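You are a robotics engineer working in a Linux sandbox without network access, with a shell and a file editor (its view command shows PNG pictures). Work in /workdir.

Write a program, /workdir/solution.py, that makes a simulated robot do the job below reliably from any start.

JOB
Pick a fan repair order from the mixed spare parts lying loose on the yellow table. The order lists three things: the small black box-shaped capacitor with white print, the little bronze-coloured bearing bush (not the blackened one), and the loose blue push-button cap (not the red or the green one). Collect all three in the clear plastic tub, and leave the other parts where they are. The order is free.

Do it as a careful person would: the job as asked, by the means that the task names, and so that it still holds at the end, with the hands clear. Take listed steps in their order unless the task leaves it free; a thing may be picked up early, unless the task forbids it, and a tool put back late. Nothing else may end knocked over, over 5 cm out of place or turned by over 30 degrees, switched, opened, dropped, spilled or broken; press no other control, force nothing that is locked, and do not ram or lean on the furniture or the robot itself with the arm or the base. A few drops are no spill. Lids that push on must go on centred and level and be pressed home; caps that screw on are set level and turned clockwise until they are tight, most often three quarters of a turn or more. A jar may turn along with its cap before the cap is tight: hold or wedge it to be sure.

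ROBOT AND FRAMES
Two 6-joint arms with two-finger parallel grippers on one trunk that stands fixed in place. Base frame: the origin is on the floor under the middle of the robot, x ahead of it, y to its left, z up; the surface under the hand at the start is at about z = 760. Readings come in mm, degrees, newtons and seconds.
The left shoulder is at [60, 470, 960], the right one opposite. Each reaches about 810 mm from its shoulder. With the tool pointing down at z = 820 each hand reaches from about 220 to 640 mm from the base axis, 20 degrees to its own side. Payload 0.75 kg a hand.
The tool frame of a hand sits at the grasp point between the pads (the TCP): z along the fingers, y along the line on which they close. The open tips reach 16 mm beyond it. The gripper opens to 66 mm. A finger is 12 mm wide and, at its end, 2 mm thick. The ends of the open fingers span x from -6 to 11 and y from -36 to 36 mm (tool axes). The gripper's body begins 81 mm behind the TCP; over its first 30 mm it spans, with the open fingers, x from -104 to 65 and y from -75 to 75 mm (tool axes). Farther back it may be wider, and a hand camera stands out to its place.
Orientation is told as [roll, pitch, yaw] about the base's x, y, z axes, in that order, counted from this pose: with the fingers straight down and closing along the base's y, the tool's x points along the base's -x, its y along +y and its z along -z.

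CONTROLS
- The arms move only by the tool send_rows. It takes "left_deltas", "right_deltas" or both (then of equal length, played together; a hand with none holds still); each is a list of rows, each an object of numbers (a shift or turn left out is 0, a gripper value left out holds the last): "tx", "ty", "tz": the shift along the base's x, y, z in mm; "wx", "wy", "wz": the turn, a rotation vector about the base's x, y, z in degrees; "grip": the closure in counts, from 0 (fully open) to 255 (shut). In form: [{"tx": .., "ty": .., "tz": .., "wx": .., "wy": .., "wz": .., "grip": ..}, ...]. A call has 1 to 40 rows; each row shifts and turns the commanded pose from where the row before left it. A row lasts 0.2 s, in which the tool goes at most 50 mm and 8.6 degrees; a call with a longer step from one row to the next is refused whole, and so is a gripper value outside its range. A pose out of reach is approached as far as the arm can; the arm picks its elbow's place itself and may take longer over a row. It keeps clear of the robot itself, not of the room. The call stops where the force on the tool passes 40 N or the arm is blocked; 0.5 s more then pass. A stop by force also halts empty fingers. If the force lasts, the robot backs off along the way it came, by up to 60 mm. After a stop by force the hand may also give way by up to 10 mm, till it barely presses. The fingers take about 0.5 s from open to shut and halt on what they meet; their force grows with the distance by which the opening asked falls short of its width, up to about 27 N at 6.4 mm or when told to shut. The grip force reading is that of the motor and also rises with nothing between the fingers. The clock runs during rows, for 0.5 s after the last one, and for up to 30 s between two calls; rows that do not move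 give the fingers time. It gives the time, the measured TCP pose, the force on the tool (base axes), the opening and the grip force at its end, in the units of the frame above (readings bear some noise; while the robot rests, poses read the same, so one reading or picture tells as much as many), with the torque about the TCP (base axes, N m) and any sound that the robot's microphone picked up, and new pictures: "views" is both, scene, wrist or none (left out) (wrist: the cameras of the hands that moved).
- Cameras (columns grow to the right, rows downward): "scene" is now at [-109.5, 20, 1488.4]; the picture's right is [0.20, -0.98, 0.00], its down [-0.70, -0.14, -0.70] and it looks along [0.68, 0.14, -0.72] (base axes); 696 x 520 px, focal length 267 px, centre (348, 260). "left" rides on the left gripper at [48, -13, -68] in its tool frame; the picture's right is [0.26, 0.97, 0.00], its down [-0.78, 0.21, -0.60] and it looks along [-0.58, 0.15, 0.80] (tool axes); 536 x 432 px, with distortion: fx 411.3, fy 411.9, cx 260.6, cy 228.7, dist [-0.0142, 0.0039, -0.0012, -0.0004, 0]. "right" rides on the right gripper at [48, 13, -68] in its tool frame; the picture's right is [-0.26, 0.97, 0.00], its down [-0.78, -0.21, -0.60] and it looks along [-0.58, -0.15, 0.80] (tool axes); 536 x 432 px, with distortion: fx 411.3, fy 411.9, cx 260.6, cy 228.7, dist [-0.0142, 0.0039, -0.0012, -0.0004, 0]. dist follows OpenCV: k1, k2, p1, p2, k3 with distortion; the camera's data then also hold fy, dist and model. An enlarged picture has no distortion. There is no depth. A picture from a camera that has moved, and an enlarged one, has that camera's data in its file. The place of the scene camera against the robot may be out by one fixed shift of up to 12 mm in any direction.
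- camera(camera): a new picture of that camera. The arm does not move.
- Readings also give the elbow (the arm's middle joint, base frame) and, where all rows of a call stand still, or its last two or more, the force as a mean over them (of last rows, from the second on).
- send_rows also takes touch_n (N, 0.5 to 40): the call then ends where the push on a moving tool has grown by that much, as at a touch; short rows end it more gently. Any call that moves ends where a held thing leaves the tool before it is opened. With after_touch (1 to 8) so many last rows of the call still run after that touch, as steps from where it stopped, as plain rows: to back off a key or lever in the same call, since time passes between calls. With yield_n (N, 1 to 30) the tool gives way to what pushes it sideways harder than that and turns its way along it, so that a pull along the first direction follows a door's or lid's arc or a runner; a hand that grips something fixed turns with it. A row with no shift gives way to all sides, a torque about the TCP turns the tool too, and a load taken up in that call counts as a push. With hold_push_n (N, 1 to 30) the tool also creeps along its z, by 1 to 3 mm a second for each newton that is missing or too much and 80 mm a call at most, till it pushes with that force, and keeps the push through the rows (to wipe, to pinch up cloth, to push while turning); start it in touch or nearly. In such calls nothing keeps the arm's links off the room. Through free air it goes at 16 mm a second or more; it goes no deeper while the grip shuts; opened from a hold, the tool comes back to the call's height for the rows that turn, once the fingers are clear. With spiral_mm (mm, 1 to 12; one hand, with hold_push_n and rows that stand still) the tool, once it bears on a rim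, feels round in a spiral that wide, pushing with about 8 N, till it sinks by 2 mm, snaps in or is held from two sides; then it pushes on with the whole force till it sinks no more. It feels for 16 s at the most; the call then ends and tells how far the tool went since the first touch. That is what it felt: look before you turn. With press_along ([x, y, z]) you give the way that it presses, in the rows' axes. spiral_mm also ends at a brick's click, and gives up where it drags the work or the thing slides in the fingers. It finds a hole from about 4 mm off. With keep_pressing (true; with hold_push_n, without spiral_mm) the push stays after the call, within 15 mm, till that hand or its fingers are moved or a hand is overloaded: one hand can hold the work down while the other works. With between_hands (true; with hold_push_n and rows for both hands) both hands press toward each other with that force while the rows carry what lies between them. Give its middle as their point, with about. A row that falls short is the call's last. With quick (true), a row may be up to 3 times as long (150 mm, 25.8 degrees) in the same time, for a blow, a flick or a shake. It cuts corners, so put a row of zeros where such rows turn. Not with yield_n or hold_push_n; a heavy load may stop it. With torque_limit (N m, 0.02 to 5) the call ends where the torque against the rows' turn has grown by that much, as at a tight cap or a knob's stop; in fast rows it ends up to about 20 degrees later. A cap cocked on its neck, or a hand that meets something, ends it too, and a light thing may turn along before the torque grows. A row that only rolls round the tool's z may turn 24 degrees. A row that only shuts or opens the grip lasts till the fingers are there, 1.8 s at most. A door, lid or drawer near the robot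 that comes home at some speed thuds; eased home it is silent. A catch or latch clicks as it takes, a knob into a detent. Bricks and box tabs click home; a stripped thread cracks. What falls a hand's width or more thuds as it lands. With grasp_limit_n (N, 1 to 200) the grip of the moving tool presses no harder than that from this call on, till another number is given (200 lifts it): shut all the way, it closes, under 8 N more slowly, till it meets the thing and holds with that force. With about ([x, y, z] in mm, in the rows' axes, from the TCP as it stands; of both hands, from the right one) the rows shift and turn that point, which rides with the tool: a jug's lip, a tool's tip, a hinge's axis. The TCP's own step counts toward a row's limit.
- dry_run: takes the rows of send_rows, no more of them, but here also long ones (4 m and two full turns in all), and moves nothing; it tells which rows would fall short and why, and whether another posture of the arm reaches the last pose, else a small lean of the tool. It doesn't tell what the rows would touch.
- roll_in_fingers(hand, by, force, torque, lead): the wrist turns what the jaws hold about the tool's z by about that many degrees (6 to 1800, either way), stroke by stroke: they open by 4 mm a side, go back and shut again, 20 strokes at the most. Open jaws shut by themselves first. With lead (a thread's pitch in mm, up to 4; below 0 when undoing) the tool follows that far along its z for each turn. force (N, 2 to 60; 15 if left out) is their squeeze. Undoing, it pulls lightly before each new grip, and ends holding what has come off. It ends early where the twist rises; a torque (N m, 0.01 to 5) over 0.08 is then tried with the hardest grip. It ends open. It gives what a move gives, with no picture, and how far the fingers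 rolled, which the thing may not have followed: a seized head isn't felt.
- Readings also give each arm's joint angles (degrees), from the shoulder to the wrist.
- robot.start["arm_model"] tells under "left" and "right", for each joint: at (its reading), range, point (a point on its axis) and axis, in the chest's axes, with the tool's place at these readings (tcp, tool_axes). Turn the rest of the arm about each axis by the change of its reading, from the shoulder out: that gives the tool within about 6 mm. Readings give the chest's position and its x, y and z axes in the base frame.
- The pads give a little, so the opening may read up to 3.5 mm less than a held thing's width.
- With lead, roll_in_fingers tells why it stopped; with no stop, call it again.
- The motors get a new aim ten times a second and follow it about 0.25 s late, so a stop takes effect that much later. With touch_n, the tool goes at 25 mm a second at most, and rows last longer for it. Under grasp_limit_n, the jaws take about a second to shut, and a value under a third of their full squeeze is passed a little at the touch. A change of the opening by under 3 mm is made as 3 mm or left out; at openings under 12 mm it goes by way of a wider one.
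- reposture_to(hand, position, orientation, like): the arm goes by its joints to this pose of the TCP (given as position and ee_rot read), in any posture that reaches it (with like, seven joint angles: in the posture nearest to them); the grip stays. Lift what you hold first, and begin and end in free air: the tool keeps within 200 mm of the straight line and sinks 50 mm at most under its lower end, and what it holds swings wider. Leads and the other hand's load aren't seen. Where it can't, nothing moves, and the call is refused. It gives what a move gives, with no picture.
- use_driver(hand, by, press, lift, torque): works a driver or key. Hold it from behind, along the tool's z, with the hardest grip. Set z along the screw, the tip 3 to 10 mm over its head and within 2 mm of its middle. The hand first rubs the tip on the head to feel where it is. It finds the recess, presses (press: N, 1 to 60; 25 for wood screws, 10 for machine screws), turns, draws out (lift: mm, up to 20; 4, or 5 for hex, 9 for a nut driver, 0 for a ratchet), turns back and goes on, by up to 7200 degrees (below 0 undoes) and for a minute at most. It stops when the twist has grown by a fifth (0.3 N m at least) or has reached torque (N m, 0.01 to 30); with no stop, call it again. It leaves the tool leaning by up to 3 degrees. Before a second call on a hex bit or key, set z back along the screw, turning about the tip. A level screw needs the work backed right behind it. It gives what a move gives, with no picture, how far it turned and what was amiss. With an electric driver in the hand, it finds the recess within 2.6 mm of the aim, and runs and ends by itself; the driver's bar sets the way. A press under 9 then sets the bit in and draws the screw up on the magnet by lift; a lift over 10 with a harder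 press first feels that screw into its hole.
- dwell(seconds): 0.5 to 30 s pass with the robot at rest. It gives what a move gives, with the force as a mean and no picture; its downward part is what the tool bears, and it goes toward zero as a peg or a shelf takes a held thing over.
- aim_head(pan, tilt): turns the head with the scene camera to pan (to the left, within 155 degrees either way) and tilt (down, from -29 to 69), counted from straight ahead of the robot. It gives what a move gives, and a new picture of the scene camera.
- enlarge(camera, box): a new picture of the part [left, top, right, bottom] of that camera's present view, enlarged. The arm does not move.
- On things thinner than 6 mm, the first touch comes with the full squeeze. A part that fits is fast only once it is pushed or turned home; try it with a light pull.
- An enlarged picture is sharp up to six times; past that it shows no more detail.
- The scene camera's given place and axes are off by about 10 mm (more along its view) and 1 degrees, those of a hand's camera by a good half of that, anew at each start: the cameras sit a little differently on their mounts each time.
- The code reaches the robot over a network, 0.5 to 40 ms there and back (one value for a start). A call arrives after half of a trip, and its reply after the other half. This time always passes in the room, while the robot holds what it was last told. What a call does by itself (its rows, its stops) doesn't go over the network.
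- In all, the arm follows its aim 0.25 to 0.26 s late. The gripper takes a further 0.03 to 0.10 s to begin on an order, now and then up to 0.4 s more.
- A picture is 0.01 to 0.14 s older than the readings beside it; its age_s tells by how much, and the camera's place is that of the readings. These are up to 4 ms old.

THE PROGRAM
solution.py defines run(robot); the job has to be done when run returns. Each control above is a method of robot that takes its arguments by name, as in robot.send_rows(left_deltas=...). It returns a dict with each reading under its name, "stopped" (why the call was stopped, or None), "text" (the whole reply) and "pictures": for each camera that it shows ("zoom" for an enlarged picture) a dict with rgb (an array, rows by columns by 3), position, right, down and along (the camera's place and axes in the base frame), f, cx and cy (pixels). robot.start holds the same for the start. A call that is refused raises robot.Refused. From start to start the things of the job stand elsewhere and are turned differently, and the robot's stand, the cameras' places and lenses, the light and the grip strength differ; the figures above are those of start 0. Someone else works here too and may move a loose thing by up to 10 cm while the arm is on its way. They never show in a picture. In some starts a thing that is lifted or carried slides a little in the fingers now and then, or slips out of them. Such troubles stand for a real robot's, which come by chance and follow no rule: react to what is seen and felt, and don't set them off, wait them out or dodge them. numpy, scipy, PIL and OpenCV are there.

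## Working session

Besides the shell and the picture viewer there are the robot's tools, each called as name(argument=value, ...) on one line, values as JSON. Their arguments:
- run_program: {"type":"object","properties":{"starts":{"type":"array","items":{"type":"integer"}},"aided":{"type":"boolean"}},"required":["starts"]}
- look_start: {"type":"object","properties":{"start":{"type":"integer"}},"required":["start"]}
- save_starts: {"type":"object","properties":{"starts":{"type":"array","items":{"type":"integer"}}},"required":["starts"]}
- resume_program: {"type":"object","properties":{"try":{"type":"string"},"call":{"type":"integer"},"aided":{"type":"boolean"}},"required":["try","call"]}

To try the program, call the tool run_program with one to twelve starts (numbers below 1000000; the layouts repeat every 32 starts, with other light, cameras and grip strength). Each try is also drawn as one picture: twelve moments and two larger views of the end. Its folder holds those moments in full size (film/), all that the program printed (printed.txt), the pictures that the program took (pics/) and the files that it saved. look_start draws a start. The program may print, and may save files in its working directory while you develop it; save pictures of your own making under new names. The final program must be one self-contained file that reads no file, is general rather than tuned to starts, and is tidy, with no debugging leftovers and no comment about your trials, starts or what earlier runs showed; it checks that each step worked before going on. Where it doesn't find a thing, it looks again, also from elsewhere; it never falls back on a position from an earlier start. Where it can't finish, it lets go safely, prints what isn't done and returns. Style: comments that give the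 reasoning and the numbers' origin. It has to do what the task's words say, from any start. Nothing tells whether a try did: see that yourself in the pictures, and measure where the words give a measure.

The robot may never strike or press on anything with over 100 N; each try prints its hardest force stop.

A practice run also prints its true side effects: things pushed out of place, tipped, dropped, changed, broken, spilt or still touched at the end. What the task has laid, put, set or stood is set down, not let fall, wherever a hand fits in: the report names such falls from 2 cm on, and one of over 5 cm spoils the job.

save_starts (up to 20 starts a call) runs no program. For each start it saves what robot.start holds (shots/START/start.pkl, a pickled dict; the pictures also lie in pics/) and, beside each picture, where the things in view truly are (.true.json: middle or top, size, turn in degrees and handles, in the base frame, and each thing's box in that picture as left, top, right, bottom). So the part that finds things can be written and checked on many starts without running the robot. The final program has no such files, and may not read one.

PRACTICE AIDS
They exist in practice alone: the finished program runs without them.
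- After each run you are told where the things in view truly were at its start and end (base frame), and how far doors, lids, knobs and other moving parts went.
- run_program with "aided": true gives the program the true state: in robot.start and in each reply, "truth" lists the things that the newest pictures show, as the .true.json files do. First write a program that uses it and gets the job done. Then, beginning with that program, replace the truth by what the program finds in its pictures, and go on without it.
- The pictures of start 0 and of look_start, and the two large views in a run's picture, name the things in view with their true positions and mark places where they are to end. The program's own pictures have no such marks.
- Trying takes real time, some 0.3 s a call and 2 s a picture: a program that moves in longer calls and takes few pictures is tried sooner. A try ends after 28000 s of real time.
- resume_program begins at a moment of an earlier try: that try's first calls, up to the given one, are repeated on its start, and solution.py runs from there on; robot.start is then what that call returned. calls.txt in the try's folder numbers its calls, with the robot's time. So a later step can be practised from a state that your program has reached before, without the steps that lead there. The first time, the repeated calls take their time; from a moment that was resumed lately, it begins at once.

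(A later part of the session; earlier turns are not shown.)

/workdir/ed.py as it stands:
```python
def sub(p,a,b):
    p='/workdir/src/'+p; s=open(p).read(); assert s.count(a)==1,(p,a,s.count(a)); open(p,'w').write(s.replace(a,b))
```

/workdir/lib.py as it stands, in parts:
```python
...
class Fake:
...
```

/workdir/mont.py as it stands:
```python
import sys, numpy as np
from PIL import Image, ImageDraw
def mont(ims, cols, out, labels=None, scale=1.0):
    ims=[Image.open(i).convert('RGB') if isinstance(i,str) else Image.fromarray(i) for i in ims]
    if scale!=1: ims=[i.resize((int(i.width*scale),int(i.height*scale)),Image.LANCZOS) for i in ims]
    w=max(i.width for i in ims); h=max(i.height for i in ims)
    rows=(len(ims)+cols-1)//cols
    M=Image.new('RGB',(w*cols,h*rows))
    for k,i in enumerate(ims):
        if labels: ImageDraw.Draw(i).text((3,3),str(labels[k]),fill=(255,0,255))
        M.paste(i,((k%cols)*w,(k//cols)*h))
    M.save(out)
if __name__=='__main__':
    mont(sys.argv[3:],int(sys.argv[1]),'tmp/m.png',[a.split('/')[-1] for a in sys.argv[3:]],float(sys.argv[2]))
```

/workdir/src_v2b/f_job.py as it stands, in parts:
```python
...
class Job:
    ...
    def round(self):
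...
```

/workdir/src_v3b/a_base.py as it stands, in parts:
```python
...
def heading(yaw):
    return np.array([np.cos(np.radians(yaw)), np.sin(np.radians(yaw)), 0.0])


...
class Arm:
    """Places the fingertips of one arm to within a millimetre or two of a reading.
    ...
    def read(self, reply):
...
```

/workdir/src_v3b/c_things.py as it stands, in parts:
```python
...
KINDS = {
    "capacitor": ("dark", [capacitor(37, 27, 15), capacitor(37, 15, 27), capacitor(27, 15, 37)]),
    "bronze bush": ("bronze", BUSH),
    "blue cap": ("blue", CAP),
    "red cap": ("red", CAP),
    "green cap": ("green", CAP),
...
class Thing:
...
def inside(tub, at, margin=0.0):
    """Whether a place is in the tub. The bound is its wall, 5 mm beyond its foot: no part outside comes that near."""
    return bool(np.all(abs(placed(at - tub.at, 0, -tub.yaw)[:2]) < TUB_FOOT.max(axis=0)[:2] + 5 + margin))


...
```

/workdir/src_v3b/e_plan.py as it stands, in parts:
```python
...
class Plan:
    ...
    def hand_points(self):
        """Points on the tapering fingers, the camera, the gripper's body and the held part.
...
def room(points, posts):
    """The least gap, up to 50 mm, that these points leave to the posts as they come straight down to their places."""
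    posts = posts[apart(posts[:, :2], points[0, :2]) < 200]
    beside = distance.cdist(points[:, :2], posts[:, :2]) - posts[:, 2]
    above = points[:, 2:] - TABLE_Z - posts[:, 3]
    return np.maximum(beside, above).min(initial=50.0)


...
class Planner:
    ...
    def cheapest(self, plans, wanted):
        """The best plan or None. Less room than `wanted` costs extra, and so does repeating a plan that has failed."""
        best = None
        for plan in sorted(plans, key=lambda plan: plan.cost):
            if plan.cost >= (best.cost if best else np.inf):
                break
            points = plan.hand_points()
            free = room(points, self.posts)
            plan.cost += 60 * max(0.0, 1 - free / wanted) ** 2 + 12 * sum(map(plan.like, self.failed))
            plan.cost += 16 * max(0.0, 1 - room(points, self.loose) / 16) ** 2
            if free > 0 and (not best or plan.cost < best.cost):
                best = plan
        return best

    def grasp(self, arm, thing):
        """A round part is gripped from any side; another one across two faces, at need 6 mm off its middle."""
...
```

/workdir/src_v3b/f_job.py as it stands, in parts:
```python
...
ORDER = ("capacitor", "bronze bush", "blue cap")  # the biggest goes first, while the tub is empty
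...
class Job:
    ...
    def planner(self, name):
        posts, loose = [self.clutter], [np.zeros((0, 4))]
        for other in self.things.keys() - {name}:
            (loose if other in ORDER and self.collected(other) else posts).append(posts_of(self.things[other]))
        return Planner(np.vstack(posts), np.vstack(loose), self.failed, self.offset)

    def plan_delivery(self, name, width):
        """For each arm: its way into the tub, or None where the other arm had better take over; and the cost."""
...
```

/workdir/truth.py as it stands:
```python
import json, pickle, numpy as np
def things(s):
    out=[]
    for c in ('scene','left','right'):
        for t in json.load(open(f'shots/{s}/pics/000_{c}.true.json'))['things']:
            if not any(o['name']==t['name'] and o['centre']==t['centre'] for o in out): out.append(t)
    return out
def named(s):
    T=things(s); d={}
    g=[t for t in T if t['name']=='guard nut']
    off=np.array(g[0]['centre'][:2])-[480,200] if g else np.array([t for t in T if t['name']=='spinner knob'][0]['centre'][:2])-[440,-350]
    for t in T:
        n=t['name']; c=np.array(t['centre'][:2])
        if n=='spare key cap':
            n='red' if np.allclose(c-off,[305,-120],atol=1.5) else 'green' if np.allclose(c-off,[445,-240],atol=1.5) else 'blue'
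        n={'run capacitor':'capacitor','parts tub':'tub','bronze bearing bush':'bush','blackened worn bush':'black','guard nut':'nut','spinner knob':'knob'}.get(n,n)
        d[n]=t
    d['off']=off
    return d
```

```bash
cd /workdir && cat src/f_job.py
```

```text
# ---------------------------------------------------------------------------------------------------------------
# The job
# ---------------------------------------------------------------------------------------------------------------

ORDER = ("capacitor", "bronze bush", "blue cap")  # the biggest goes first, while the tub is empty
CARRY = 58.0  # the fingertips' height on their way: the tub's 40, and 18 for sag and for a part that hangs low
SQUEEZE_N = 15.0  # ample for parts of a few grams, and too little to harm the plastic cap
RELAY_COST = 25.0  # for putting a part down on the table for the other arm, in the units of Plan.cost
ROUNDS = 20  # four to seven do the job; the rest are for mishaps


def hover(plan, goal, height):
    """A place from which the goal is in view: the fingers leave the camera free about 17 degrees off their axis."""
    back = max(0.0, height - 25) * (np.tan(np.radians(plan.lean)) + 0.3)
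    return goal + height * UP - back * heading(plan.yaw)


class Job:
    def __init__(self, robot):
        self.robot = robot
        self.arms = [Arm(robot, side) for side in ("left", "right")]
        self.cameras = {arm: HandCamera(robot, arm) for arm in self.arms}
        # Tilted by 52 degrees, the head looks at the middle of the arms' reach.
        self.scene = View(robot.aim_head(pan=0, tilt=52)["pictures"]["scene"])
        self.edge = front_edge(self.scene)
        self.things = {}  # by name, placed as the head camera sees them
        self.clutter = np.zeros((0, 4))  # posts on all else that is not bare table
        self.offset = np.zeros(3)  # from the head camera's places to the arms', up to 45 mm; renewed at each look
        self.busy = None  # the arm that is over the table
        self.held = None  # the name of the part in its fingers
        self.plan = None  # what it is trying to do
        self.failed = []  # plans that have come to nothing
        self.doubts = []  # places where a grasp has come to nothing
        self.picks, self.relays = Counter(), Counter()  # how often each part was tried, and handed over

    # Looking

    def tile(self, y):
        """An enlarged view of a strip of the table, 480 mm wide and as deep as the arms reach."""
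        corners = np.array(list(product((190, 700), (y - 240, y + 240), (TABLE_Z, TABLE_Z + 40))))
        pixels = self.scene.project(corners)
        box = np.clip([pixels.min(axis=0), pixels.max(axis=0)], 0, self.scene.rgb.shape[1::-1]).ravel()
        return View(self.robot.enlarge(camera="scene", box=box.astype(int).tolist())["pictures"]["zoom"])

    def doubted(self, thing):
        """Each grasp that has failed at a place makes it less likely that the part is really there."""
        return replace(thing, match=thing.match - 0.06 * sum(apart(at, thing.at) < 12 for at in self.doubts))

    def recognise(self, views):
        found = [thing for view in views for thing in find_things(view) if thing.at[0] > self.edge - 15]
        things = told_apart(map(self.doubted, found))
        tub = find_tub(views, np.array([450, -100, TABLE_Z]), 400, range(0, 180, 4), cell=2)
        tub = find_tub(views, tub.at, 6, tub.yaw + np.arange(-3, 4), cell=1)
        if tub.match > 0.33:
            things["tub"] = tub
        return things

    def survey(self):
        """Finds everything anew. The strips overlap by more than the tub's length and span both arms' reach."""
        views = [self.tile(y) for y in (-400, -100, 200)]
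        self.things = self.recognise(views)
        if self.held:
            return  # an arm is still in the picture, and would pass for clutter
        if self.unseen():
            self.search()
        grid = table_grid(np.s_[190:760:10], np.s_[-650:451:10])
        known = sum(sample(grown(view.table, 5), view.project(grid)) for view in views) > 0
        for thing in self.things.values():
            known |= apart(grid, thing.at) < (110 if thing.name == "tub" else thing.shape.size.sum() / 2)
        # The height of unknown things cannot be seen; they are taken as 30 mm, a little over the tallest part.
        self.clutter = np.array([(x, y, 0, 30) for x, y, _ in grid[~known]]).reshape(-1, 4)

    def search(self):
        """Looks with the hand cameras for what the head camera misses: first over the tub, then all over the table."""
        tub = self.things.get("tub")
        spots = [np.array([x, y, TABLE_Z]) for y in (-30, -260, -500, 220) for x in (300, 430, 560)]
        for spot in ([tub.at + self.offset] if tub else []) + spots:
            arm = min(self.arms, key=lambda arm: apart(spot, arm.shoulder))
            if arm is not self.busy:
                self.stand_clear()
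            # From 170 mm up the camera's free view is 50 mm ahead of the fingers; beyond its reach the hand leans.
            self.busy, yaw, away = arm, bearing(arm, spot), apart(spot, arm.shoulder) - 50
            reach = np.clip(away, 220, 530)
            arm.go(np.r_[arm.shoulder[:2], TABLE_Z + 170] + reach * heading(yaw), yaw,
                   np.degrees(np.arctan2(away - reach, 200)), step=45)
            seen = self.recognise([self.cameras[arm].look()])
            shift = tub.at - seen["tub"].at if tub and "tub" in seen else -self.offset
            for name in self.unseen() & seen.keys():
                self.things[name] = replace(seen[name], at=seen[name].at + shift)
            if not self.unseen():
                break
        self.stand_clear()

    def unseen(self):
        return {*ORDER, "tub"} - self.things.keys()

    def collected(self, name):
        return {name, "tub"} <= self.things.keys() and inside(self.things["tub"], self.things[name].at)

    def missing(self):
        return [name for name in ORDER if not self.collected(name)]

    def compare(self, seen, limit):
        """Renews the offset from a thing that a hand camera has seen.

        A change beyond the limit means that the thing has been moved, unless it keeps coming up and the offset was
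        wrong. So it ends the round, but 15 mm of it are taken over.
        """
        change = (seen.at - self.things[seen.name].at - self.offset) * [1, 1, 0]
        size = np.linalg.norm(change)
        self.offset = self.offset + change * (15 / size if size > limit else 1)
        if size > limit:
            raise Trouble(f"the {seen.name} is not where it was")

    def identify(self, name):
        """Makes sure from close by which part this is, where it is and how it lies."""
        thing = self.things[name]
        seen = told_apart(find_things(self.cameras[self.busy].look())).get(name)
        if not seen:
            raise Trouble(f"the {name} is not in view")
        # If it stands taller than the head camera took it, it is that much nearer along that camera's line of sight.
        pixel = self.scene.project(thing.at + thing.shape.size[2] / 2 * UP)
        thing.at = np.r_[self.scene.on_plane(pixel, TABLE_Z + seen.shape.size[2] / 2)[:2], TABLE_Z]
        thing.shape, thing.yaw = seen.shape, seen.yaw
        self.compare(seen, 45)

    def sight(self, name):
        """Follows the identified part as the hand comes nearer. From look to look it seems to shift by under 15 mm."""
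        thing = self.things[name]
        near = [seen for seen in find_things(self.cameras[self.busy].look(), [name])
                if seen.shape is thing.shape and apart(seen.at, thing.at + self.offset) < 15]
        if not near:
            raise Trouble(f"the {name} is not where it was")
        self.compare(max(near, key=lambda seen: seen.match), 15)

    def sight_tub(self):
        """Finds the tub from just over its rim. So near, only an eighth of its lines need show."""
        tub = self.things["tub"]
        seen = find_tub([self.cameras[self.busy].look()], tub.at + self.offset, 130, tub.yaw + np.arange(-6, 7, 2),
                        rises=range(-9, 10, 3), least=0.12)
        if seen.match < 0.4:
            raise Trouble("the tub is not in view")
        self.compare(seen, 30)

    def check_surroundings(self, name):
        """Someone may have moved things since the survey.

        The arm hides much now, so only a plain sighting counts, and only over 25 mm from the surveyed place.
        """
        views, tub = [self.tile(self.plan.at[1])], self.things["tub"]
        unmoved = find_tub(views, tub.at, 3, [tub.yaw], cell=1).match
        for other, thing in self.recognise(views).items():
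            plain = thing.match > (max(0.42, unmoved + 0.15) if other == "tub" else 0.85)
            if plain and other != name and apart(thing.at, self.things.setdefault(other, thing).at) > 25:
                self.things[other] = thing
        if room(self.plan.hand_points(), self.planner(name).posts) < -2:
            raise Trouble(f"something has been put beside the {name}")

    # Planning

    def planner(self, name):
        posts, loose = [self.clutter], [np.zeros((0, 4))]
        for other in self.things.keys() - {name}:
            (loose if other in ORDER and self.collected(other) else posts).append(posts_of(self.things[other]))
        return Planner(np.vstack(posts), np.vstack(loose), self.failed, self.offset)

    def plan_delivery(self, name, width):
        """For each arm: its way into the tub, or None where the other arm had better take over; and the cost."""
        plans = [self.planner(name).into_tub(arm, self.things["tub"], width) for arm in self.arms]
        costs = [plan.cost if plan else np.inf for plan in plans]
        if min(costs) == np.inf:
            raise Trouble("neither hand has room in the tub")
        relay = RELAY_COST * (1 + self.relays[name])  # so that no part is handed over again and again
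        return {arm: (plan, cost) if cost <= other + relay else (None, other + relay)
                for arm, plan, cost, other in zip(self.arms, plans, costs, costs[::-1])}

    # Handling

    def pick(self, name):
        """Comes down in stages, with a new look at each, then grips the part and lifts it."""
        thing = self.things[name]
        self.picks[name] += 1
        delivery = self.plan_delivery(name, thing.shape.size[0] - 2)  # the pads give by up to 2 mm
        plans = filter(None, [self.planner(name).grasp(arm, thing) for arm in self.arms])
        plan = self.plan = min(plans, key=lambda plan: plan.cost + delivery[plan.arm][1], default=None)
        if not plan:
            raise Trouble(f"neither hand can get at the {name}")
        arm = self.busy = plan.arm
        arm.go(hover(plan, plan.at + self.offset, 125), plan.yaw, plan.lean, step=45)
        arm.go(hover(plan, plan.at + self.offset, 90), plan.yaw, plan.lean)
        self.identify(name)
        plan = self.planner(name).grasp(arm, thing)
        if not plan:
            raise Trouble(f"there is no room for the fingers round the {name}")
        self.plan = plan
        arm.open_to(plan.opening)
        arm.go(hover(plan, plan.at + self.offset, 55), plan.yaw, plan.lean)  # still over everything on the table
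        self.check_surroundings(name)
        self.sight(name)
        arm.go(plan.at + self.offset + (thing.shape.size[2] + 10) * UP, plan.yaw, plan.lean, step=15)
        for _ in range(3):
            self.sight(name)
            miss = apart(plan.at + self.offset, arm.tip)
            arm.align(plan.at + self.offset)
            if miss < 4:  # a correction this small needs no further look
                break
        # The table is felt within 14 mm of where it is read; a stop over 8 mm up is on something else.
        if not arm.lower(plan.at + self.offset - 14 * UP) or arm.tip[2] > TABLE_Z + 8:
            raise Trouble(f"the fingers did not come down on the table beside the {name}")
        self.grip(name)
        arm.rise(CARRY)

    def grip(self, name):
        arm = self.busy
        arm.send([{"grip": 255}], grasp_limit_n=SQUEEZE_N)
        if not self.holding() or arm.width > self.plan.opening - 4:
            arm.open_to(self.plan.opening)
            raise Trouble(f"the fingers did not close on the {name}")
        self.held = name

    def holding(self):
        return self.busy.width > 6  # the thinnest part is 11 mm

    def carry(self, plan):
        arm = self.busy
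        height = CARRY + 4 + 0.2 * max(plan.lean, arm.lean)  # a leaning hand sags more and has its camera lower
        arm.go(np.r_[(plan.at + self.offset)[:2], TABLE_Z + height], plan.yaw, plan.lean)
        if not self.holding():
            raise Trouble(f"the {self.held} has slipped out")

    def deliver(self):
        """Sets the held part down in the tub, or else within the other arm's easy reach of 520 mm."""
        arm = self.busy
        plan = self.plan = self.plan_delivery(self.held, arm.width)[arm][0] if "tub" in self.things else None
        if not plan:
            self.relays[self.held] += 1
            self.put_on_table(next(other.shoulder for other in self.arms if other is not arm), 520)
            return
        for _ in range(3):
            self.carry(plan)
            self.sight_tub()
            if apart(plan.at + self.offset, arm.tip) < 6:  # near enough to creep the rest
                break
        self.set_down(plan)

    def put_on_table(self, near, slack):
        arm, tub = self.busy, self.things.get("tub")
        plan = self.plan = self.planner(self.held).onto_table(arm, tub, arm.width, self.edge, near, slack)
        if not plan:
            raise Trouble("there is no free spot on the table")
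        self.carry(plan)
        self.set_down(plan)

    def set_down(self, plan):
        """Lowers the part until it rests, or to the planned height over the tub's 4 mm floor, and lets go."""
        arm, goal = self.busy, plan.at + self.offset
        arm.align(goal)
        hanging = goal[2] > TABLE_Z + 1
        touched = arm.lower(goal + (4 if hanging else -14) * UP)
        # Up to 28 mm the part rests on the floor or on another part; higher up, the hand has met the rim.
        if not (touched or hanging) or arm.tip[2] > max(TABLE_Z + 28, goal[2] + 8):
            raise Trouble(f"the {self.held} did not come down on a floor")
        arm.open_to(arm.width + RELEASE)
        self.held = None

    def stand_clear(self):
        """Parks the empty hands: straight up out of the things, then rising on toward the side."""
        for arm in self.arms:
            if arm is self.busy:
                arm.rise(CARRY)
                arm.go(np.r_[(0.7 * arm.tip + 0.3 * arm.home)[:2], TABLE_Z + 170], arm.yaw, min(arm.lean, 25), step=45)
                arm.go(arm.home, 0, 0, step=45)
            if arm is self.busy or arm.aim is None:
                arm.jump(arm.home)  # an absolute pose, so that the rows' small errors do not add up
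                arm.open_to(66)
        self.busy = None

    def make_way(self):
        """Clears the head camera's view. A part still in hand is held low over bare table, 280 mm to the side."""
        arm = self.busy
        if self.held:
            arm.rise(CARRY)  # by then, the fingers have shut if the part has slipped out
        if not (self.held and self.holding()):
            self.held = None
            self.stand_clear()
            return
        aside = np.array([400, arm.tip[1] + 280 * arm.outward, TABLE_Z])
        plan = self.planner(self.held).onto_table(arm, None, arm.width, self.edge, aside, 0)
        if plan:
            self.carry(plan)

    def advance(self):
        """One round: surveys the table, and moves one part unless the job is done. Tells whether it is."""
        self.make_way()
        self.survey()
        if not self.held:
            if not self.missing():
                return True
            names = [name for name in self.missing() if name in self.things]
            if not names or "tub" not in self.things:
                self.doubts = []  # if it is nowhere else, a doubted thing may have been the part after all
                raise Trouble("cannot see the " + " and the ".join(sorted(self.unseen())))
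            self.pick(min(names, key=lambda name: self.picks[name] // 4))  # after four tries, the next has its turn
        self.deliver()
        return False

    def let_go(self):
        """Puts down what is still held, parks the hands and takes a last look."""
        if self.held and self.holding():
            self.busy.rise(CARRY)
            self.put_on_table(self.busy.tip, 0)
        self.held = None
        self.stand_clear()
        self.survey()
        return True

    def repeat(self, step, times):
        """Runs a step until it tells that it is done, and learns from each plan that fails on the way."""
        for _ in range(times):
            self.plan = None
            try:
                if step():
                    return True
            except Trouble as trouble:
                print("Looking again:", trouble)
                if self.plan:
                    self.failed.append(self.plan)
                    self.doubts += [] if self.plan.load else [self.plan.at]
        return False


def run(robot):
    job = Job(robot)
    if not job.repeat(job.advance, ROUNDS):
        job.repeat(job.let_go, 3)
    if job.missing():
        print("Not done. Not seen in the tub:", ", ".join(job.missing()))
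    else:
        print("All three parts are in the tub.")
```

```bash
cd /workdir && ls runs | tail -15 && cat rep.sh && cat ends.py && cat src/z_debug.py | head -100
```

```text
017_start21
017_start3
017_start5
018_start121
018_start122
018_start123
018_start124
018_start125
018_start126
018_start127
018_start128
018_start129
018_start130
018_start131
018_start132
# rep.sh RUN : short report per start
for d in /workdir/runs/$1_start*; do echo "#### $(basename $d)"; grep -E "STAT (touch|release)|TROUBLE|== (search|put_on)" $d/log.txt | sed -E 's/^ +STAT //' | cut -c1-140; done
exec(open('lib.py').read())
# ends.py RUN... : last scene tile round the tub for each start
ims=[];names=[]
for r in sys.argv[1:]:
  for d in sorted(glob.glob(f'runs/{r}_start*')):
    V=[View(loadpic(f)) for f in sorted(glob.glob(f'{d}/pics/*zoom.png'))[-3:]]
    t=find_tub(V,np.array([450,-100,761.]),400,range(0,180,6),cell=3,least=.5); c=t.at+20*UP
    v=min(V,key=lambda v:abs(v.project(c)[0]-v.rgb.shape[1]/2))
    ims.append(cv2.resize(cv2.getRectSubPix(np.uint8(v.rgb),(210,160),tuple(v.project(c).tolist())),None,fx=1.6,fy=1.6,interpolation=cv2.INTER_CUBIC)); names.append(d[5:])
mont(ims,4,'tmp/m.png',names)


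# ---- debugging wrappers ----
import pickle, time
np.set_printoptions(precision=1, suppress=True, linewidth=200)
LOGF = open('log.txt', 'w'); COUNT = [0]; STATE = {}
def log(*a): print(*a, file=LOGF, flush=True)
def overlay(v, found, tub=None):
    im = np.clip(v.rgb, 0, 255).astype(np.uint8).copy()
    im[v.hidden] = im[v.hidden] // 2 + np.array([0, 0, 60], np.uint8)
    for t in found:
        h = silhouette(v, t.shape.points, t.at, t.yaw); cv2.polylines(im, [np.round(h * 16).astype(np.int32)], True, (255, 0, 255), 1, cv2.LINE_AA, 4)
        cv2.putText(im, f'{t.name[:7]} {t.match:.2f}', tuple((h.max(0) + [-30, 12]).astype(int).tolist()), 0, .45, (255, 255, 255), 1, cv2.LINE_AA)
    if tub is not None:
        for p in v.project(placed(np.vstack(TUB_LINES), tub.at, tub.yaw))[::3]:
            if abs(p).max() < 2000: cv2.circle(im, tuple(p.round().astype(int).tolist()), 1, (255, 0, 0), -1)
        cv2.putText(im, f'tub {tub.match:.2f} {tub.at[2]-761:.0f}', (5, 30), 0, .5, (255, 255, 255), 1, cv2.LINE_AA)
    return im
def save(im, tag):
    COUNT[0] += 1; cv2.imwrite(f'o{COUNT[0]:03d}_{tag}.jpg', im[..., ::-1]); return COUNT[0]
def brief(t): return f'{t.name[:7]} {t.at[:2]} y{t.yaw:.0f} m{t.match:.2f}' + ('' if t.shape is None or t.shape is KINDS[t.name][1][0] else ' ODD')
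_ft = find_things
def find_things(view, names=KINDS):
    f = _ft(view, names); g = sorted(f, key=lambda t: -t.match); g = [t for i, t in enumerate(g) if all(apart(t.at, o.at) > 12 for o in g[:i])]
    n = save(overlay(view, g), 'w' if view.hidden.any() else 's')
    if view.hidden.any(): log(f'   #{n}', [brief(t) for t in g])
    return f
_rc = Job.recognise
def rc(self, views):
    t = _rc(self, views); log(f'   rec #{COUNT[0]}', [brief(x) for x in t.values()]); return t
Job.recognise = rc
def dump(v, n, **k): pickle.dump(dict(png=cv2.imencode('.png', np.uint8(v.rgb))[1], hidden=np.packbits(v.hidden), position=v.position, axes=v.axes, focal=v.focal, middle=v.middle, **k), open(f'v{n:03d}.pkl', 'wb'))
_ot = Arm.open_to
def ot(self, w):
    job = STATE['job']
    if job.held and STATE['stage'] == 'deliver':
        log(f'  STAT release {job.held} z {self.tip[2]:.1f} lean {self.lean:.0f} plan z {job.plan.at[2]:.0f} ')
    _ot(self, w)
Arm.open_to = ot
_st = Job.sight_tub
def st(self):
    o = self.offset; _st(self); STATE['tub'] = STATE['last']; log('  STAT tubshift', self.offset - o, 'offset', self.offset)
Job.sight_tub = st
_tb = find_tub
def find_tub(views, middle, reach, *a, **k):
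    t = _tb(views, middle, reach, *a, **k)
    if reach < 300 and views[0].hidden.any(): log(f'   tub {t.at} y{t.yaw:.0f} m{t.match:.2f}', '#%d' % save(overlay(views[0], [], t), 't')); dump(views[0], COUNT[0], expected=middle, yaw=t.yaw); STATE['last'] = t
    return t
_rd = Arm.read
def rd(self, reply):
    _rd(self, reply); self.force = np.array(reply[self.side + '_wrist_force']); self.squeeze = reply[self.side + '_grip_force']
Arm.read = rd
def truth(robot, tag):
    if False:
        T = robot.camera(camera='scene')['truth']; T = T if isinstance(T, list) else T.get('things', T)
        log('     TRUE', tag, [f"{t['name'][:9]} {np.array(t.get('centre', t.get('top')))} y{t.get('yaw')} t{t.get('tilt')}" for t in T if any(k in t['name'] for k in ('tub', 'capacitor', 'blue', 'bush'))])
def wrap(cls, name):
    f = getattr(cls, name)
    def g(self, *a, **k):
        r = None
        try:
            r = f(self, *a, **k); return r
        finally:
            log(f' {self.side[0]} {name}', *[np.round(x, 1) for x in a], '->', r, self.tip, 'err', (self.tip - a[0]) if a and np.ndim(a[0]) else '', f'w{self.width:.1f} sq{self.squeeze:.1f} F', self.force)
            truth(self.robot, name)
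    setattr(cls, name, g)
for n in ('go', 'align', 'lower', 'open_to', 'jump'): wrap(Arm, n)
_send = Arm.send
def send(self, rows, **o):
    try: _send(self, rows, **o)
    finally:
        if len(rows) == 1: log(f'      . {self.tip} w{self.width:.1f} F {self.force} lead {None if self.aim is None else self.aim - self.q}')
Arm.send = send
_ch = Planner.cheapest
def ch(self, *a):
    p = _ch(self, *a)
    log('  plan', p and f'{p.arm.side} c{p.cost:.0f} at {p.at} yaw {p.yaw:.0f} lean {p.lean} open {p.opening:.0f} room {room(p.hand_points(), self.posts):.1f} loose {room(p.hand_points(), self.loose):.1f}'); return p
Planner.cheapest = ch
_cal = HandCamera.calibrate
def cal(self, v):
    _cal(self, v); log('  calib', self.arm.side, self.place, round(self.trust, 2))
HandCamera.calibrate = cal
_gr = Job.grip
def gr(self, name):
    arm = self.busy; f = sorted(find_things(self.cameras[arm].look(), [name]), key=lambda t: apart(t.at, arm.tip))
    if f: log('  STAT touch', name, f'z {arm.tip[2]:.1f} lean {arm.lean:.0f}', 'off', placed(f[0].at - arm.tip, 0, -arm.yaw)[:2], f'm{f[0].match:.2f}')
    _gr(self, name); log('  STAT width', name, round(arm.width, 1))
Job.grip = gr
def stage(name):
    f = getattr(Job, name)
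    def g(self, *a):
        log('==', name, *a); STATE['stage'] = name; STATE['job'] = self
        try: return f(self, *a)
        except Trouble as t: log('!! TROUBLE', name, t); raise
    setattr(Job, name, g)
for n in ('pick', 'deliver', 'survey', 'search', 'make_way', 'put_on_table'): stage(n)
```

```bash
cd /workdir && for s in 124 128 130; do echo "=== $s"; d=$(ls -d runs/018*start$s* 2>/dev/null | head -1); echo $d; cut -c1-170 $d/printed.txt | tail -45; done
```

```text
=== 124
runs/018_start124
All three parts are in the tub.
=== 128
runs/018_start128
All three parts are in the tub.
=== 130
runs/018_start130
All three parts are in the tub.
```

```bash
cd /workdir && grep -vE '^      \. ' runs/018_start124/log.txt | grep -E "^==|plan|STAT|TROUBLE|rec #" | cut -c1-260 | tail -50
```

```text
  STAT touch bronze bush z 762.1 lean -1 off [ 0.6 -1.2] m0.96
  STAT width bronze bush 13.9
== deliver
  plan left c68 at [530.4 -18.  761. ] yaw -71 lean 40 open 23 room 1.7 loose 15.3
  plan right c22 at [538.7  -2.1 761. ] yaw 69 lean 30 open 23 room 9.9 loose 9.6
  STAT tubshift [-3. -3.  0.] offset [ -4.3 -17.1   0. ]
  STAT release bronze bush z 771.6 lean 28 plan z 761 
== make_way
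== survey
   rec #29 ['capacit [534.8 -63.2] y131 m1.04', 'knob [ 496.6 -292.5] y0 m0.95', 'guard n [532.  267.5] y0 m0.95', 'blue ca [469.6 106.4] y0 m0.94', 'green c [ 502.6 -180.9] y0 m0.88', 'bronze  [539.   -5.3] y0 m0.88', 'red cap [359.6 -60.3] y0 m0.82', 'blacke
== pick blue cap
  plan left c78 at [525.4 -18.  774. ] yaw -21 lean 35 open 21 room 8.0 loose 2.0
  plan right c32 at [517.4 -17.9 761. ] yaw 20 lean 20 open 21 room 6.7 loose 6.2
  plan left c2 at [470.1 106.  761. ] yaw -42 lean 7 open 32 room 31.0 loose 50.0
  plan right c35 at [472.3 108.6 761. ] yaw 40 lean 35 open 32 room 12.5 loose 50.0
  plan left c2 at [469.6 106.4 761. ] yaw -42 lean 0 open 32 room 24.8 loose 50.0
   rec #31 ['capacit [534.8 -63.3] y132 m1.04', 'blue ca [469.4 106.3] y0 m0.96', 'guard n [531.7 267.7] y0 m0.95', 'bronze  [539.   -5.5] y0 m0.91', 'red cap [358.9 -60.1] y0 m0.85', 'tub [528. -50.] y3 m0.46']
  STAT touch blue cap z 763.1 lean 0 off [-0.3  0.2] m0.82
  STAT width blue cap 13.2
== deliver
  plan left c78 at [525.4 -18.  774. ] yaw -21 lean 35 open 22 room 7.6 loose 2.0
  plan right c33 at [524.6 -66.  761. ] yaw 41 lean 15 open 22 room 9.6 loose -3.8
== put_on_table [  60.1 -470.2  960. ] 520
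  plan left c7 at [367.   0. 761.] yaw -82 lean 10 open 22 room 38.5 loose 50.0
== make_way
== survey
   rec #37 ['capacit [534.7 -63.3] y131 m1.05', 'blue ca [368.4  -2.7] y0 m0.96', 'knob [ 497.  -292.2] y0 m0.95', 'guard n [532.  267.5] y0 m0.95', 'green c [ 502.6 -180.9] y0 m0.88', 'bronze  [539.   -5.4] y0 m0.88', 'red cap [359.8 -60.3] y0 m0.81', 'blacke
== pick blue cap
  plan left c77 at [525.4 -18.  774. ] yaw -21 lean 35 open 21 room 8.0 loose 2.0
  plan right c33 at [517.4 -17.9 761. ] yaw 20 lean 20 open 21 room 6.7 loose 6.1
  plan left c3 at [368.8  -3.2 761. ] yaw -57 lean 7 open 32 room 22.5 loose 50.0
  plan right c0 at [368.4  -2.7 761. ] yaw 57 lean 0 open 32 room 31.6 loose 50.0
  plan right c0 at [368.4  -2.7 761. ] yaw 57 lean 0 open 32 room 31.6 loose 50.0
   rec #39 ['guard n [531.6 267.5] y0 m0.94', 'blue ca [367.8  -2.8] y0 m0.92', 'green c [ 502.7 -180.9] y0 m0.86', 'red cap [358.8 -59.9] y0 m0.85', 'blacken [373.8 246. ] y0 m0.71']
  STAT touch blue cap z 762.3 lean -0 off [0.2 0.3] m0.70
  STAT width blue cap 13.2
== deliver
  plan left c78 at [525.4 -18.  774. ] yaw -21 lean 35 open 22 room 7.6 loose 2.0
  plan right c33 at [524.6 -66.  761. ] yaw 41 lean 15 open 22 room 9.6 loose -3.8
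  STAT tubshift [-3.  -4.5  0. ] offset [ -5.4 -19.    0. ]
  STAT release blue cap z 781.2 lean 13 plan z 761 
== make_way
== survey
   rec #46 ['knob [ 497.  -292.2] y0 m0.95', 'guard n [532.1 267.5] y0 m0.95', 'capacit [532.5 -61. ] y131 m0.94', 'green c [ 502.5 -180.8] y0 m0.89', 'bronze  [539.1  -5.4] y0 m0.88', 'red cap [359.7 -60.3] y0 m0.82', 'blacken [374.1 245.7] y0 m0.75', 'tub [5
== search
   rec #48 ['capacit [517.8 -69.7] y130 m1.00', 'bronze  [524.8 -15.2] y0 m0.88', 'tub [517. -59.] y-1 m0.55']
   rec #50 ['red cap [347.2 -70.4] y0 m0.83', 'guard n [505.4 242.2] y0 m0.81', 'blacken [361.4 229.6] y0 m0.70', 'tub [506. -56.] y179 m0.46']
   rec #52 ['capacit [516.8 -69.6] y128 m0.94', 'guard n [516.8 256.2] y0 m0.92', 'bronze  [522.7 -14.4] y0 m0.88', 'tub [514. -54.] y179 m0.66']
   rec #54 ['bronze  [528.7 -18.4] y0 m0.94', 'capacit [521.4 -72.7] y130 m0.85', 'tub [522. -57.] y-1 m0.59']
   rec #56 ['capacit [511.6 -66.9] y131 m0.88', 'bronze  [518.6 -13.5] y0 m0.87', 'knob [ 469.6 -294.6] y0 m0.84', 'green c [ 479.4 -187.8] y0 m0.78', 'blue ca [526.5 -59. ] y0 m0.74', 'tub [507. -57.] y178 m0.61']
```

```bash
cd /workdir && for s in 128 130; do echo "=== $s"; grep -vE '^      \. ' runs/018_start$s/log.txt | grep -E "^==|plan|STAT|TROUBLE|rec #" | cut -c1-240 | tail -14; done; sh rep.sh 018 | grep -E "####|release"
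```

```text
=== 128
  plan left c0 at [286.8 -33.4 761. ] yaw -66 lean 0 open 32 room 30.4 loose 50.0
  plan right c0 at [286.8 -33.4 761. ] yaw 63 lean 0 open 32 room 30.3 loose 50.0
  plan left c0 at [286.8 -33.4 761. ] yaw -66 lean 0 open 32 room 30.4 loose 50.0
   rec #24 ['blue ca [285.9 -33.4] y0 m0.91', 'red cap [ 317.4 -130.6] y0 m0.90', 'green c [ 461.6 -253.3] y0 m0.88', 'blacken [333.4 171. ] y0 m0.73']
  STAT touch blue cap z 758.5 lean -1 off [-0.4  1.4] m0.73
  STAT width blue cap 13.3
== deliver
  plan left c21 at [437.   4. 761.] yaw -26 lean 10 open 22 room 9.3 loose 2.0
  plan right c34 at [445.  -4. 761.] yaw 75 lean 15 open 22 room 9.6 loose -3.1
  STAT tubshift [ 1.5 -3.   0. ] offset [-9.2  8.2  0. ]
  STAT release blue cap z 777.4 lean 10 plan z 761 
== make_way
== survey
   rec #31 ['capacit [466.4  -9.5] y160 m1.06', 'knob [ 456.4 -364.9] y0 m0.96', 'guard n [490.4 190.9] y0 m0.94', 'red cap [ 317.4 -130.7] y0 m0.93', 'bronze  [523.3 -15.2] y0 m0.91', 'green c [ 461.7 -253.4] y0 m0.88', 'blacken [333.8 171
=== 130
  plan None
  plan left c0 at [396.3 184.7 761. ] yaw -40 lean 0 open 32 room 36.1 loose 50.0
   rec #25 ['capacit [580.4   1.9] y128 m1.06', 'bronze  [555.7  37.8] y0 m0.95', 'blue ca [396.5 184.6] y0 m0.91', 'red cap [410.2 -53.5] y0 m0.91', 'tub [571.  11.] y39 m0.53']
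  STAT touch blue cap z 760.7 lean -0 off [-1.6  1.6] m0.96
  STAT width blue cap 13.2
== deliver
  plan left c52 at [565.8  27.4 761. ] yaw -41 lean 40 open 22 room 5.1 loose 1.0
  plan right c50 at [585.4  -8.4 761. ] yaw 41 lean 35 open 22 room 7.9 loose -4.3
  STAT tubshift [ 7.5 13.5  0. ] offset [-1.7 -4.6  0. ]
  STAT tubshift [-4.5  3.   0. ] offset [-6.2 -1.6  0. ]
  STAT release blue cap z 776.9 lean 39 plan z 761 
== make_way
== survey
   rec #33 ['capacit [580.3   1.7] y129 m1.06', 'guard n [596.5 277.9] y0 m0.95', 'knob [ 540.3 -287.2] y0 m0.95', 'green c [ 549.6 -176.2] y0 m0.94', 'bronze  [557.3  35.6] y0 m0.92', 'red cap [410.3 -53.5] y0 m0.87', 'blue ca [534.1  47. 
#### 018_start121
release capacitor z 763.6 lean -1 plan z 761 
release bronze bush z 763.9 lean 13 plan z 761 
release blue cap z 765.1 lean 8 plan z 761 
#### 018_start122
release capacitor z 769.3 lean 9 plan z 761 
release bronze bush z 771.2 lean 24 plan z 761 
release blue cap z 770.0 lean 19 plan z 761 
#### 018_start123
release capacitor z 767.6 lean 4 plan z 761 
release bronze bush z 770.0 lean 24 plan z 761 
release blue cap z 770.4 lean 14 plan z 761 
#### 018_start124
release capacitor z 768.6 lean 13 plan z 761 
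release bronze bush z 771.6 lean 28 plan z 761 
release blue cap z 781.2 lean 13 plan z 761 
#### 018_start125
release capacitor z 763.7 lean 5 plan z 761 
release bronze bush z 764.4 lean 20 plan z 761 
release blue cap z 763.1 lean 15 plan z 761 
#### 018_start126
release capacitor z 774.3 lean 47 plan z 761 
release bronze bush z 764.5 lean 25 plan z 761 
release blue cap z 763.3 lean 28 plan z 761 
#### 018_start127
release capacitor z 770.8 lean 15 plan z 761 
release bronze bush z 771.8 lean 14 plan z 761 
release blue cap z 769.2 lean 18 plan z 761 
#### 018_start128
release capacitor z 768.9 lean 14 plan z 761 
release bronze bush z 770.2 lean 29 plan z 761 
release blue cap z 777.4 lean 10 plan z 761 
#### 018_start129
release capacitor z 777.9 lean 33 plan z 774 
release bronze bush z 765.9 lean 20 plan z 761 
release blue cap z 778.6 lean 27 plan z 774 
#### 018_start130
release capacitor z 767.7 lean 45 plan z 761 
release bronze bush z 764.2 lean 25 plan z 761 
release blue cap z 776.9 lean 39 plan z 761 
#### 018_start131
release capacitor z 765.8 lean -2 plan z 761 
release bronze bush z 767.2 lean 9 plan z 761 
release blue cap z 766.5 lean -2 plan z 761 
#### 018_start132
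release capacitor z 769.4 lean 15 plan z 761 
release bronze bush z 770.6 lean 29 plan z 761 
release blue cap z 767.2 lean 20 plan z 761 
```

```bash
cd /workdir && for f in t17.py t18.py t20.py lib.py; do echo "### $f"; cat $f; done; cat build.sh; cat ed.py
```

```text
### t17.py
exec(open('lib.py').read())
from multiprocessing import Pool
NM={'capacitor':'capacitor','bush':'bronze bush','blue':'blue cap','red':'red cap','green':'green cap','black':'blackened bush','knob':'knob','nut':'guard nut','tub':'tub'}
def gap(a,b):
    A,B=posts_of(a),posts_of(b); return (distance.cdist(A[:,:2],B[:,:2])-A[:,2:3]-B[:,2]).min()
def one(s):
    rng=np.random.default_rng(s); out=[]
    N=named(s); R=Fake(pickle.load(open(f'shots/{s}/start.pkl','rb'))); J=Job.__new__(Job); J.arms=arms=[Arm(R,k) for k in ('left','right')]; J.clutter=np.zeros((0,4)); J.failed=[]; J.offset=np.zeros(3)
    for k in range(int(sys.argv[1])):
        J.things=T={n:Thing(n,np.r_[N[k]['centre'][:2],761],N[k]['yaw'],KINDS[n][1][0] if n!='tub' else None,1) for k,n in NM.items() if k in N}
        who=rng.choice([n for n in [*ORDER,'tub'] if n in T]); T[who].at=T[who].at+rng.uniform(60,100)*heading(rng.uniform(0,360))
        if min(gap(T[who],T[o]) for o in T if o!=who)<2 or any(inside(T['tub'],T[o].at,8) for o in T if o!='tub') or T[who].at[0]<N['off'][0]+230+50*(who=='tub'): continue
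        for n in [n for n in ORDER if n in T and who in (n,'tub')]:
            pl=J.planner(n); G=[pl.grasp(a,T[n]) for a in arms]; g=min(filter(None,G),key=lambda p:p.cost,default=None)
            o=min((gap(T[n],T[o]),o) for o in T if o!=n)
            p=min(filter(None,[pl.into_tub(a,T['tub'],T[n].shape.size[0]-2) for a in arms]),key=lambda p:p.cost,default=None) if who=='tub' and n=='capacitor' else 0
            out.append((s,str(who),n,T[n].at[:2].round(),round(o[0]),o[1],g and (round(g.cost),g.lean,round(room(g.hand_points(),pl.posts),1)),p and (round(p.cost),p.lean,round(p.at[2]-761),round(room(p.hand_points(),pl.posts),1)),round(min(apart(T[who].at,a.shoulder) for a in arms))))
    return out
if __name__=='__main__':
    R=sum(Pool(2).map(one,range(32)),[]); print(len(R))
    for r in R:
        if not r[6] or r[6][2]<4 or r[7] is None or r[7] and r[7][0]>70: print(*r)
### t18.py
exec(open('t14.py').read().split("if __name__")[0])
ims=[];N=[]
for f in sys.argv[1:]:
    v=(View(loadpic('runs/'+f+'.png')) if 'zoom' in f else wview('runs/'+f+'.png')); T=sorted(find_things(v,['capacitor']),key=lambda t:-t.match)

    print(f,[(t.shape.size,t.at[:2],round(t.yaw),round(t.match,2)) for t in T[:4]])
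    if not T: continue
    c=v.project(T[0].at+15*UP).astype(int); r=int(35*v.scale(T[0].at))
    m=np.zeros(v.rgb.shape,np.uint8); m[v.table]=(90,90,0); m[v.masks['dark']]=(0,0,200); m[v.masks['bronze']]=(200,100,0); m[(v.pale>0.18)&(v.brightness>0.45)]=255; m[v.hidden]=50
    for im in (np.uint8(np.clip(v.rgb,0,255)),overlay(v,T[:1]),m):
        im=cv2.copyMakeBorder(im,r,r,r,r,0)[c[1]:c[1]+2*r,c[0]:c[0]+2*r]
        ims.append(cv2.resize(im,(330,330))); N.append(f[-12:])
mont(ims,6,'tmp/m.png',N,1)
### t20.py
exec(open('lib.py').read())
R=Fake(pickle.load(open('shots/3/start.pkl','rb'))); J=Job.__new__(Job); J.arms=arms=[Arm(R,k) for k in ('left','right')]; J.clutter=np.zeros((0,4)); J.failed=[]; J.offset=np.zeros(3)
for name,k in (('blue cap',0),('blue cap',1),('bronze bush',0),('capacitor',0)):
  for yaw in ((0,45,90) if KINDS[name][1][k].turns else (0,)):
    out=[]
    for d in (58,62,66,70,74,78,82,86):
        J.things=T={'tub':Thing('tub',np.array([420,-160,761.]),0,None,1),name:Thing(name,np.array([420-d,-140,761.]),yaw,KINDS[name][1][k],1)}
        pl=J.planner(name); g=min(filter(None,[pl.grasp(a,T[name]) for a in arms]),key=lambda p:p.cost,default=None)
        out.append(f'{d}:'+(f'y{g.yaw:.0f} l{g.lean} r{room(g.hand_points(),pl.posts):.0f}' if g else '--'))
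    print(name,k,yaw,' | '.join(out))
### lib.py
import glob
DEBUG=False; DEBUG_IM=[]
for _f in sorted(glob.glob('/workdir/src/[a-h]_*.py')): exec(compile(open(_f).read(),_f,'exec'))
np.set_printoptions(precision=1,suppress=True,linewidth=200)
import pickle,json,time,sys
from mont import mont
from truth import named
def overlay(v,found,tub=None):
    im=np.clip(v.rgb,0,255).astype(np.uint8).copy()
    im[v.hidden]=im[v.hidden]//2+np.array([0,0,80],np.uint8)
    for t in [t for i,t in enumerate(found) if all(np.hypot(*(t.at-o.at)[:2])>12 for o in found[:i])]:
        h=silhouette(v,t.shape.points,t.at,t.yaw); cv2.polylines(im,[np.round(h*16).astype(np.int32)],True,(255,0,255),1,cv2.LINE_AA,4)
        cv2.putText(im,f'{t.name[:7]} {t.match:.2f} ',tuple((h.max(0)+[-30,12]).astype(int).tolist()),0,.42,(255,255,255),1,cv2.LINE_AA)
    if tub is not None:
        for p in v.project(placed(np.vstack(TUB_LINES),tub.at,tub.yaw))[::3]: cv2.circle(im,tuple(p.round().astype(int).tolist()),1,(255,0,0),-1)
        cv2.putText(im,f'tub {tub.match:.2f} {tub.at[2]-760:.0f}',(5,30),0,.5,(255,255,255),1,cv2.LINE_AA)
    return im
class Fake:
    def __init__(s,start): s.start=start
    def camera(s,camera): return s.next
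from PIL import Image
def loadpic(f):
    j=json.load(open(f[:-4]+'.json')); j={k:(np.array(v) if isinstance(v,list) else v) for k,v in j.items()}; j['rgb']=np.array(Image.open(f).convert('RGB')); return j

def loadview(f):
    d=pickle.load(open(f,'rb')); v=View.__new__(View); v.rgb=np.float32(cv2.imdecode(d['png'],1)); v.hidden=np.unpackbits(d['hidden']).reshape(v.rgb.shape[:2])>0
    for k in ('position','axes','focal','middle'): setattr(v,k,d[k])
    v.sort_colours(); return v,d
cd /workdir; cat src/[a-h]_*.py > solution.py; [ "$1" = clean ] || cat src/z_debug.py >> solution.py; python3 -c "import ast;ast.parse(open('solution.py').read())"
def sub(p,a,b):
    p='/workdir/src/'+p; s=open(p).read(); assert s.count(a)==1,(p,a,s.count(a)); open(p,'w').write(s.replace(a,b))
```

```bash
cd /workdir && cat > t21.py <<'EOF'
# plan-only rehearsal of the three deliveries: overlaps, relays, high releases
exec(open('lib.py').read())
from multiprocessing import Pool
NM={'capacitor':'capacitor','bush':'bronze bush','blue':'blue cap','red':'red cap','green':'green cap','black':'blackened bush','knob':'knob','nut':'guard nut','tub':'tub'}
def one(s):
    rng=np.random.default_rng(s); out=[]
    N=named(s); R=Fake(pickle.load(open(f'shots/{s}/start.pkl','rb'))); J=Job.__new__(Job); J.arms=arms=[Arm(R,k) for k in ('left','right')]; J.clutter=np.zeros((0,4)); J.failed=[]; J.offset=np.zeros(3)
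    for k in range(3):
        J.things=T={n:Thing(n,np.r_[N[k]['centre'][:2],761],N[k]['yaw'],KINDS[n][1][0] if n!='tub' else None,1) for k,n in NM.items() if k in N}
        J.relays=Counter()
        if k:
            T['tub'].at=T['tub'].at+rng.uniform(40,90)*heading(rng.uniform(0,360))
            if any(inside(T['tub'],T[o].at,25) for o in T if o!='tub') or T['tub'].at[0]<N['off'][0]+290: continue
        for n in [n for n in ORDER if n in T]:
            try: D=J.plan_delivery(n,T[n].shape.size[0]-2)
            except Trouble: out.append((s,k,n,None)); break
            G=[g for g in [J.planner(n).grasp(a,T[n]) for a in arms] if g]
            if not G: break
            g=min(G,key=lambda p:p.cost+D[p.arm][1]); p=D[g.arm][0]; relay=p is None
            if relay: p=[d[0] for d in D.values() if d[0]][0]
            pl=J.planner(n); pts=p.hand_points()
            out.append((s,k,n,dict(relay=relay,drop=p.at[2]-761,rim=room(pts,pl.posts),loose=room(pts,pl.loose),lean=p.lean)))
            T[n].at=np.r_[p.at[:2]+rng.normal(0,2,2),761]; T[n].yaw=p.yaw
    return out
if __name__=='__main__':
    R=sum(Pool(2).map(one,range(32)),[]); D=[r[3] for r in R if r[3]]
    print(len(R),'none',len(R)-len(D),'relay',sum(d['relay'] for d in D),'drop13',sum(d['drop']==13 for d in D),'drop34',sum(d['drop']==34 for d in D),
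      'rim<3',sum(d['rim']<3 for d in D),'rim<5',sum(d['rim']<5 for d in D),'loose<0',sum(d['loose']<0 for d in D),'loose<3',sum(d['loose']<3 for d in D),'loose<6',sum(d['loose']<6 for d in D),'lean>40',sum(d['lean']>40 for d in D))
EOF
time python3 t21.py
```

```text
233 none 0 relay 23 drop13 6 drop34 0 rim<3 2 rim<5 5 loose<0 24 loose<3 42 loose<6 63 lean>40 10
real	2m43.419s
user	4m34.138s
sys	0m0.247s
```

```bash
cd /workdir && python3 - <<'EOF'
from ed import sub
sub('e_plan.py','''            free = room(points, self.posts)
''','''            free, gap = room(points, self.posts), room(points, self.loose)
''')
sub('e_plan.py','''            plan.cost += 16 * max(0.0, 1 - room(points, self.loose) / 16) ** 2
''','''            # A loose part may be nudged, but to come down on top of it is worse than a hand-over.
            plan.cost += 16 * max(0.0, 1 - gap / 16) ** 2 + 20 * (gap < 1)
''')
EOF
time python3 t21.py
```

```text
233 none 0 relay 24 drop13 21 drop34 0 rim<3 2 rim<5 5 loose<0 3 loose<3 27 loose<6 53 lean>40 9
real	2m46.707s
user	4m42.109s
sys	0m0.232s
```

```bash
cd /workdir && nproc && python3 - <<'EOF'
s=open('t21.py').read()
s=s.replace("from multiprocessing import Pool","""from multiprocessing import Pool
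src=open('src/e_plan.py').read()
for a in sys.argv[1:]:
    o,n=a.split('=>'); assert src.count(o)==1,o; src=src.replace(o,n)
exec(src)""")
open('t21.py','w').write(s)
EOF
python3 t21.py '0.1 * (56 - abs(y)) + cost=>0.1 * (88 - abs(x) - abs(y)) + cost' ; python3 t21.py '0.1 * (56 - abs(y)) + cost=>0.2 * (88 - abs(x) - abs(y)) + cost' ; python3 t21.py 'np.array([-25, 0, 25])=>np.array([-50, -25, 0, 25, 50])'
```

```text
2
233 none 0 relay 24 drop13 20 drop34 0 rim<3 2 rim<5 5 loose<0 3 loose<3 20 loose<6 50 lean>40 9
233 none 0 relay 25 drop13 21 drop34 0 rim<3 2 rim<5 5 loose<0 2 loose<3 13 loose<6 39 lean>40 10
233 none 0 relay 24 drop13 18 drop34 0 rim<3 2 rim<5 5 loose<0 3 loose<3 19 loose<6 47 lean>40 10
```

```bash
cd /workdir && cat >> t21.py <<'EOF'
    for r in R:
        if r[3] and (r[3]['drop']>0 or r[3]['loose']<1): print(r[:3],{k:round(float(v),1) for k,v in r[3].items()})
EOF
python3 t21.py '0.1 * (56 - abs(y)) + cost=>0.2 * (88 - abs(x) - abs(y)) + cost' 'np.array([-25, 0, 25])=>np.array([-50, -25, 0, 25, 50])'
```

```text
233 none 0 relay 25 drop13 19 drop34 0 rim<3 2 rim<5 5 loose<0 2 loose<3 13 loose<6 39 lean>40 11
(1, 0, 'capacitor') {'relay': 0.0, 'drop': 13.0, 'rim': 7.6, 'loose': 50.0, 'lean': 35.0}
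(2, 0, 'blue cap') {'relay': 0.0, 'drop': 13.0, 'rim': 6.4, 'loose': 6.2, 'lean': 25.0}
(2, 1, 'bronze bush') {'relay': 0.0, 'drop': 13.0, 'rim': 8.0, 'loose': 4.9, 'lean': 35.0}
(2, 1, 'blue cap') {'relay': 0.0, 'drop': 13.0, 'rim': 8.1, 'loose': 2.7, 'lean': 35.0}
(9, 0, 'blue cap') {'relay': 0.0, 'drop': 13.0, 'rim': 8.3, 'loose': 4.0, 'lean': 30.0}
(9, 1, 'bronze bush') {'relay': 0.0, 'drop': 13.0, 'rim': 1.3, 'loose': 8.0, 'lean': 35.0}
(9, 1, 'blue cap') {'relay': 0.0, 'drop': 0.0, 'rim': 3.5, 'loose': -4.3, 'lean': 45.0}
(9, 2, 'bronze bush') {'relay': 0.0, 'drop': 13.0, 'rim': 7.5, 'loose': 17.2, 'lean': 40.0}
(9, 2, 'blue cap') {'relay': 0.0, 'drop': 13.0, 'rim': 9.6, 'loose': 8.0, 'lean': 30.0}
(11, 0, 'blue cap') {'relay': 0.0, 'drop': 13.0, 'rim': 8.9, 'loose': 2.7, 'lean': 20.0}
(18, 2, 'bronze bush') {'relay': 0.0, 'drop': 13.0, 'rim': 8.4, 'loose': 5.8, 'lean': 40.0}
(18, 2, 'blue cap') {'relay': 0.0, 'drop': 13.0, 'rim': 3.2, 'loose': 9.8, 'lean': 15.0}
(28, 1, 'capacitor') {'relay': 0.0, 'drop': 13.0, 'rim': 9.0, 'loose': 50.0, 'lean': 35.0}
(28, 1, 'bronze bush') {'relay': 1.0, 'drop': 13.0, 'rim': 9.0, 'loose': 7.4, 'lean': 35.0}
(28, 1, 'blue cap') {'relay': 1.0, 'drop': 0.0, 'rim': 5.9, 'loose': -4.3, 'lean': 30.0}
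(29, 2, 'bronze bush') {'relay': 0.0, 'drop': 13.0, 'rim': 9.6, 'loose': 8.5, 'lean': 30.0}
(29, 2, 'blue cap') {'relay': 0.0, 'drop': 13.0, 'rim': 8.0, 'loose': 8.9, 'lean': 30.0}
(30, 0, 'blue cap') {'relay': 0.0, 'drop': 13.0, 'rim': 8.4, 'loose': 3.1, 'lean': 20.0}
(30, 1, 'bronze bush') {'relay': 0.0, 'drop': 13.0, 'rim': 5.2, 'loose': 1.4, 'lean': 25.0}
(30, 1, 'blue cap') {'relay': 0.0, 'drop': 13.0, 'rim': 7.5, 'loose': 10.8, 'lean': 40.0}
(30, 2, 'blue cap') {'relay': 0.0, 'drop': 13.0, 'rim': 8.1, 'loose': 2.0, 'lean': 30.0}
```

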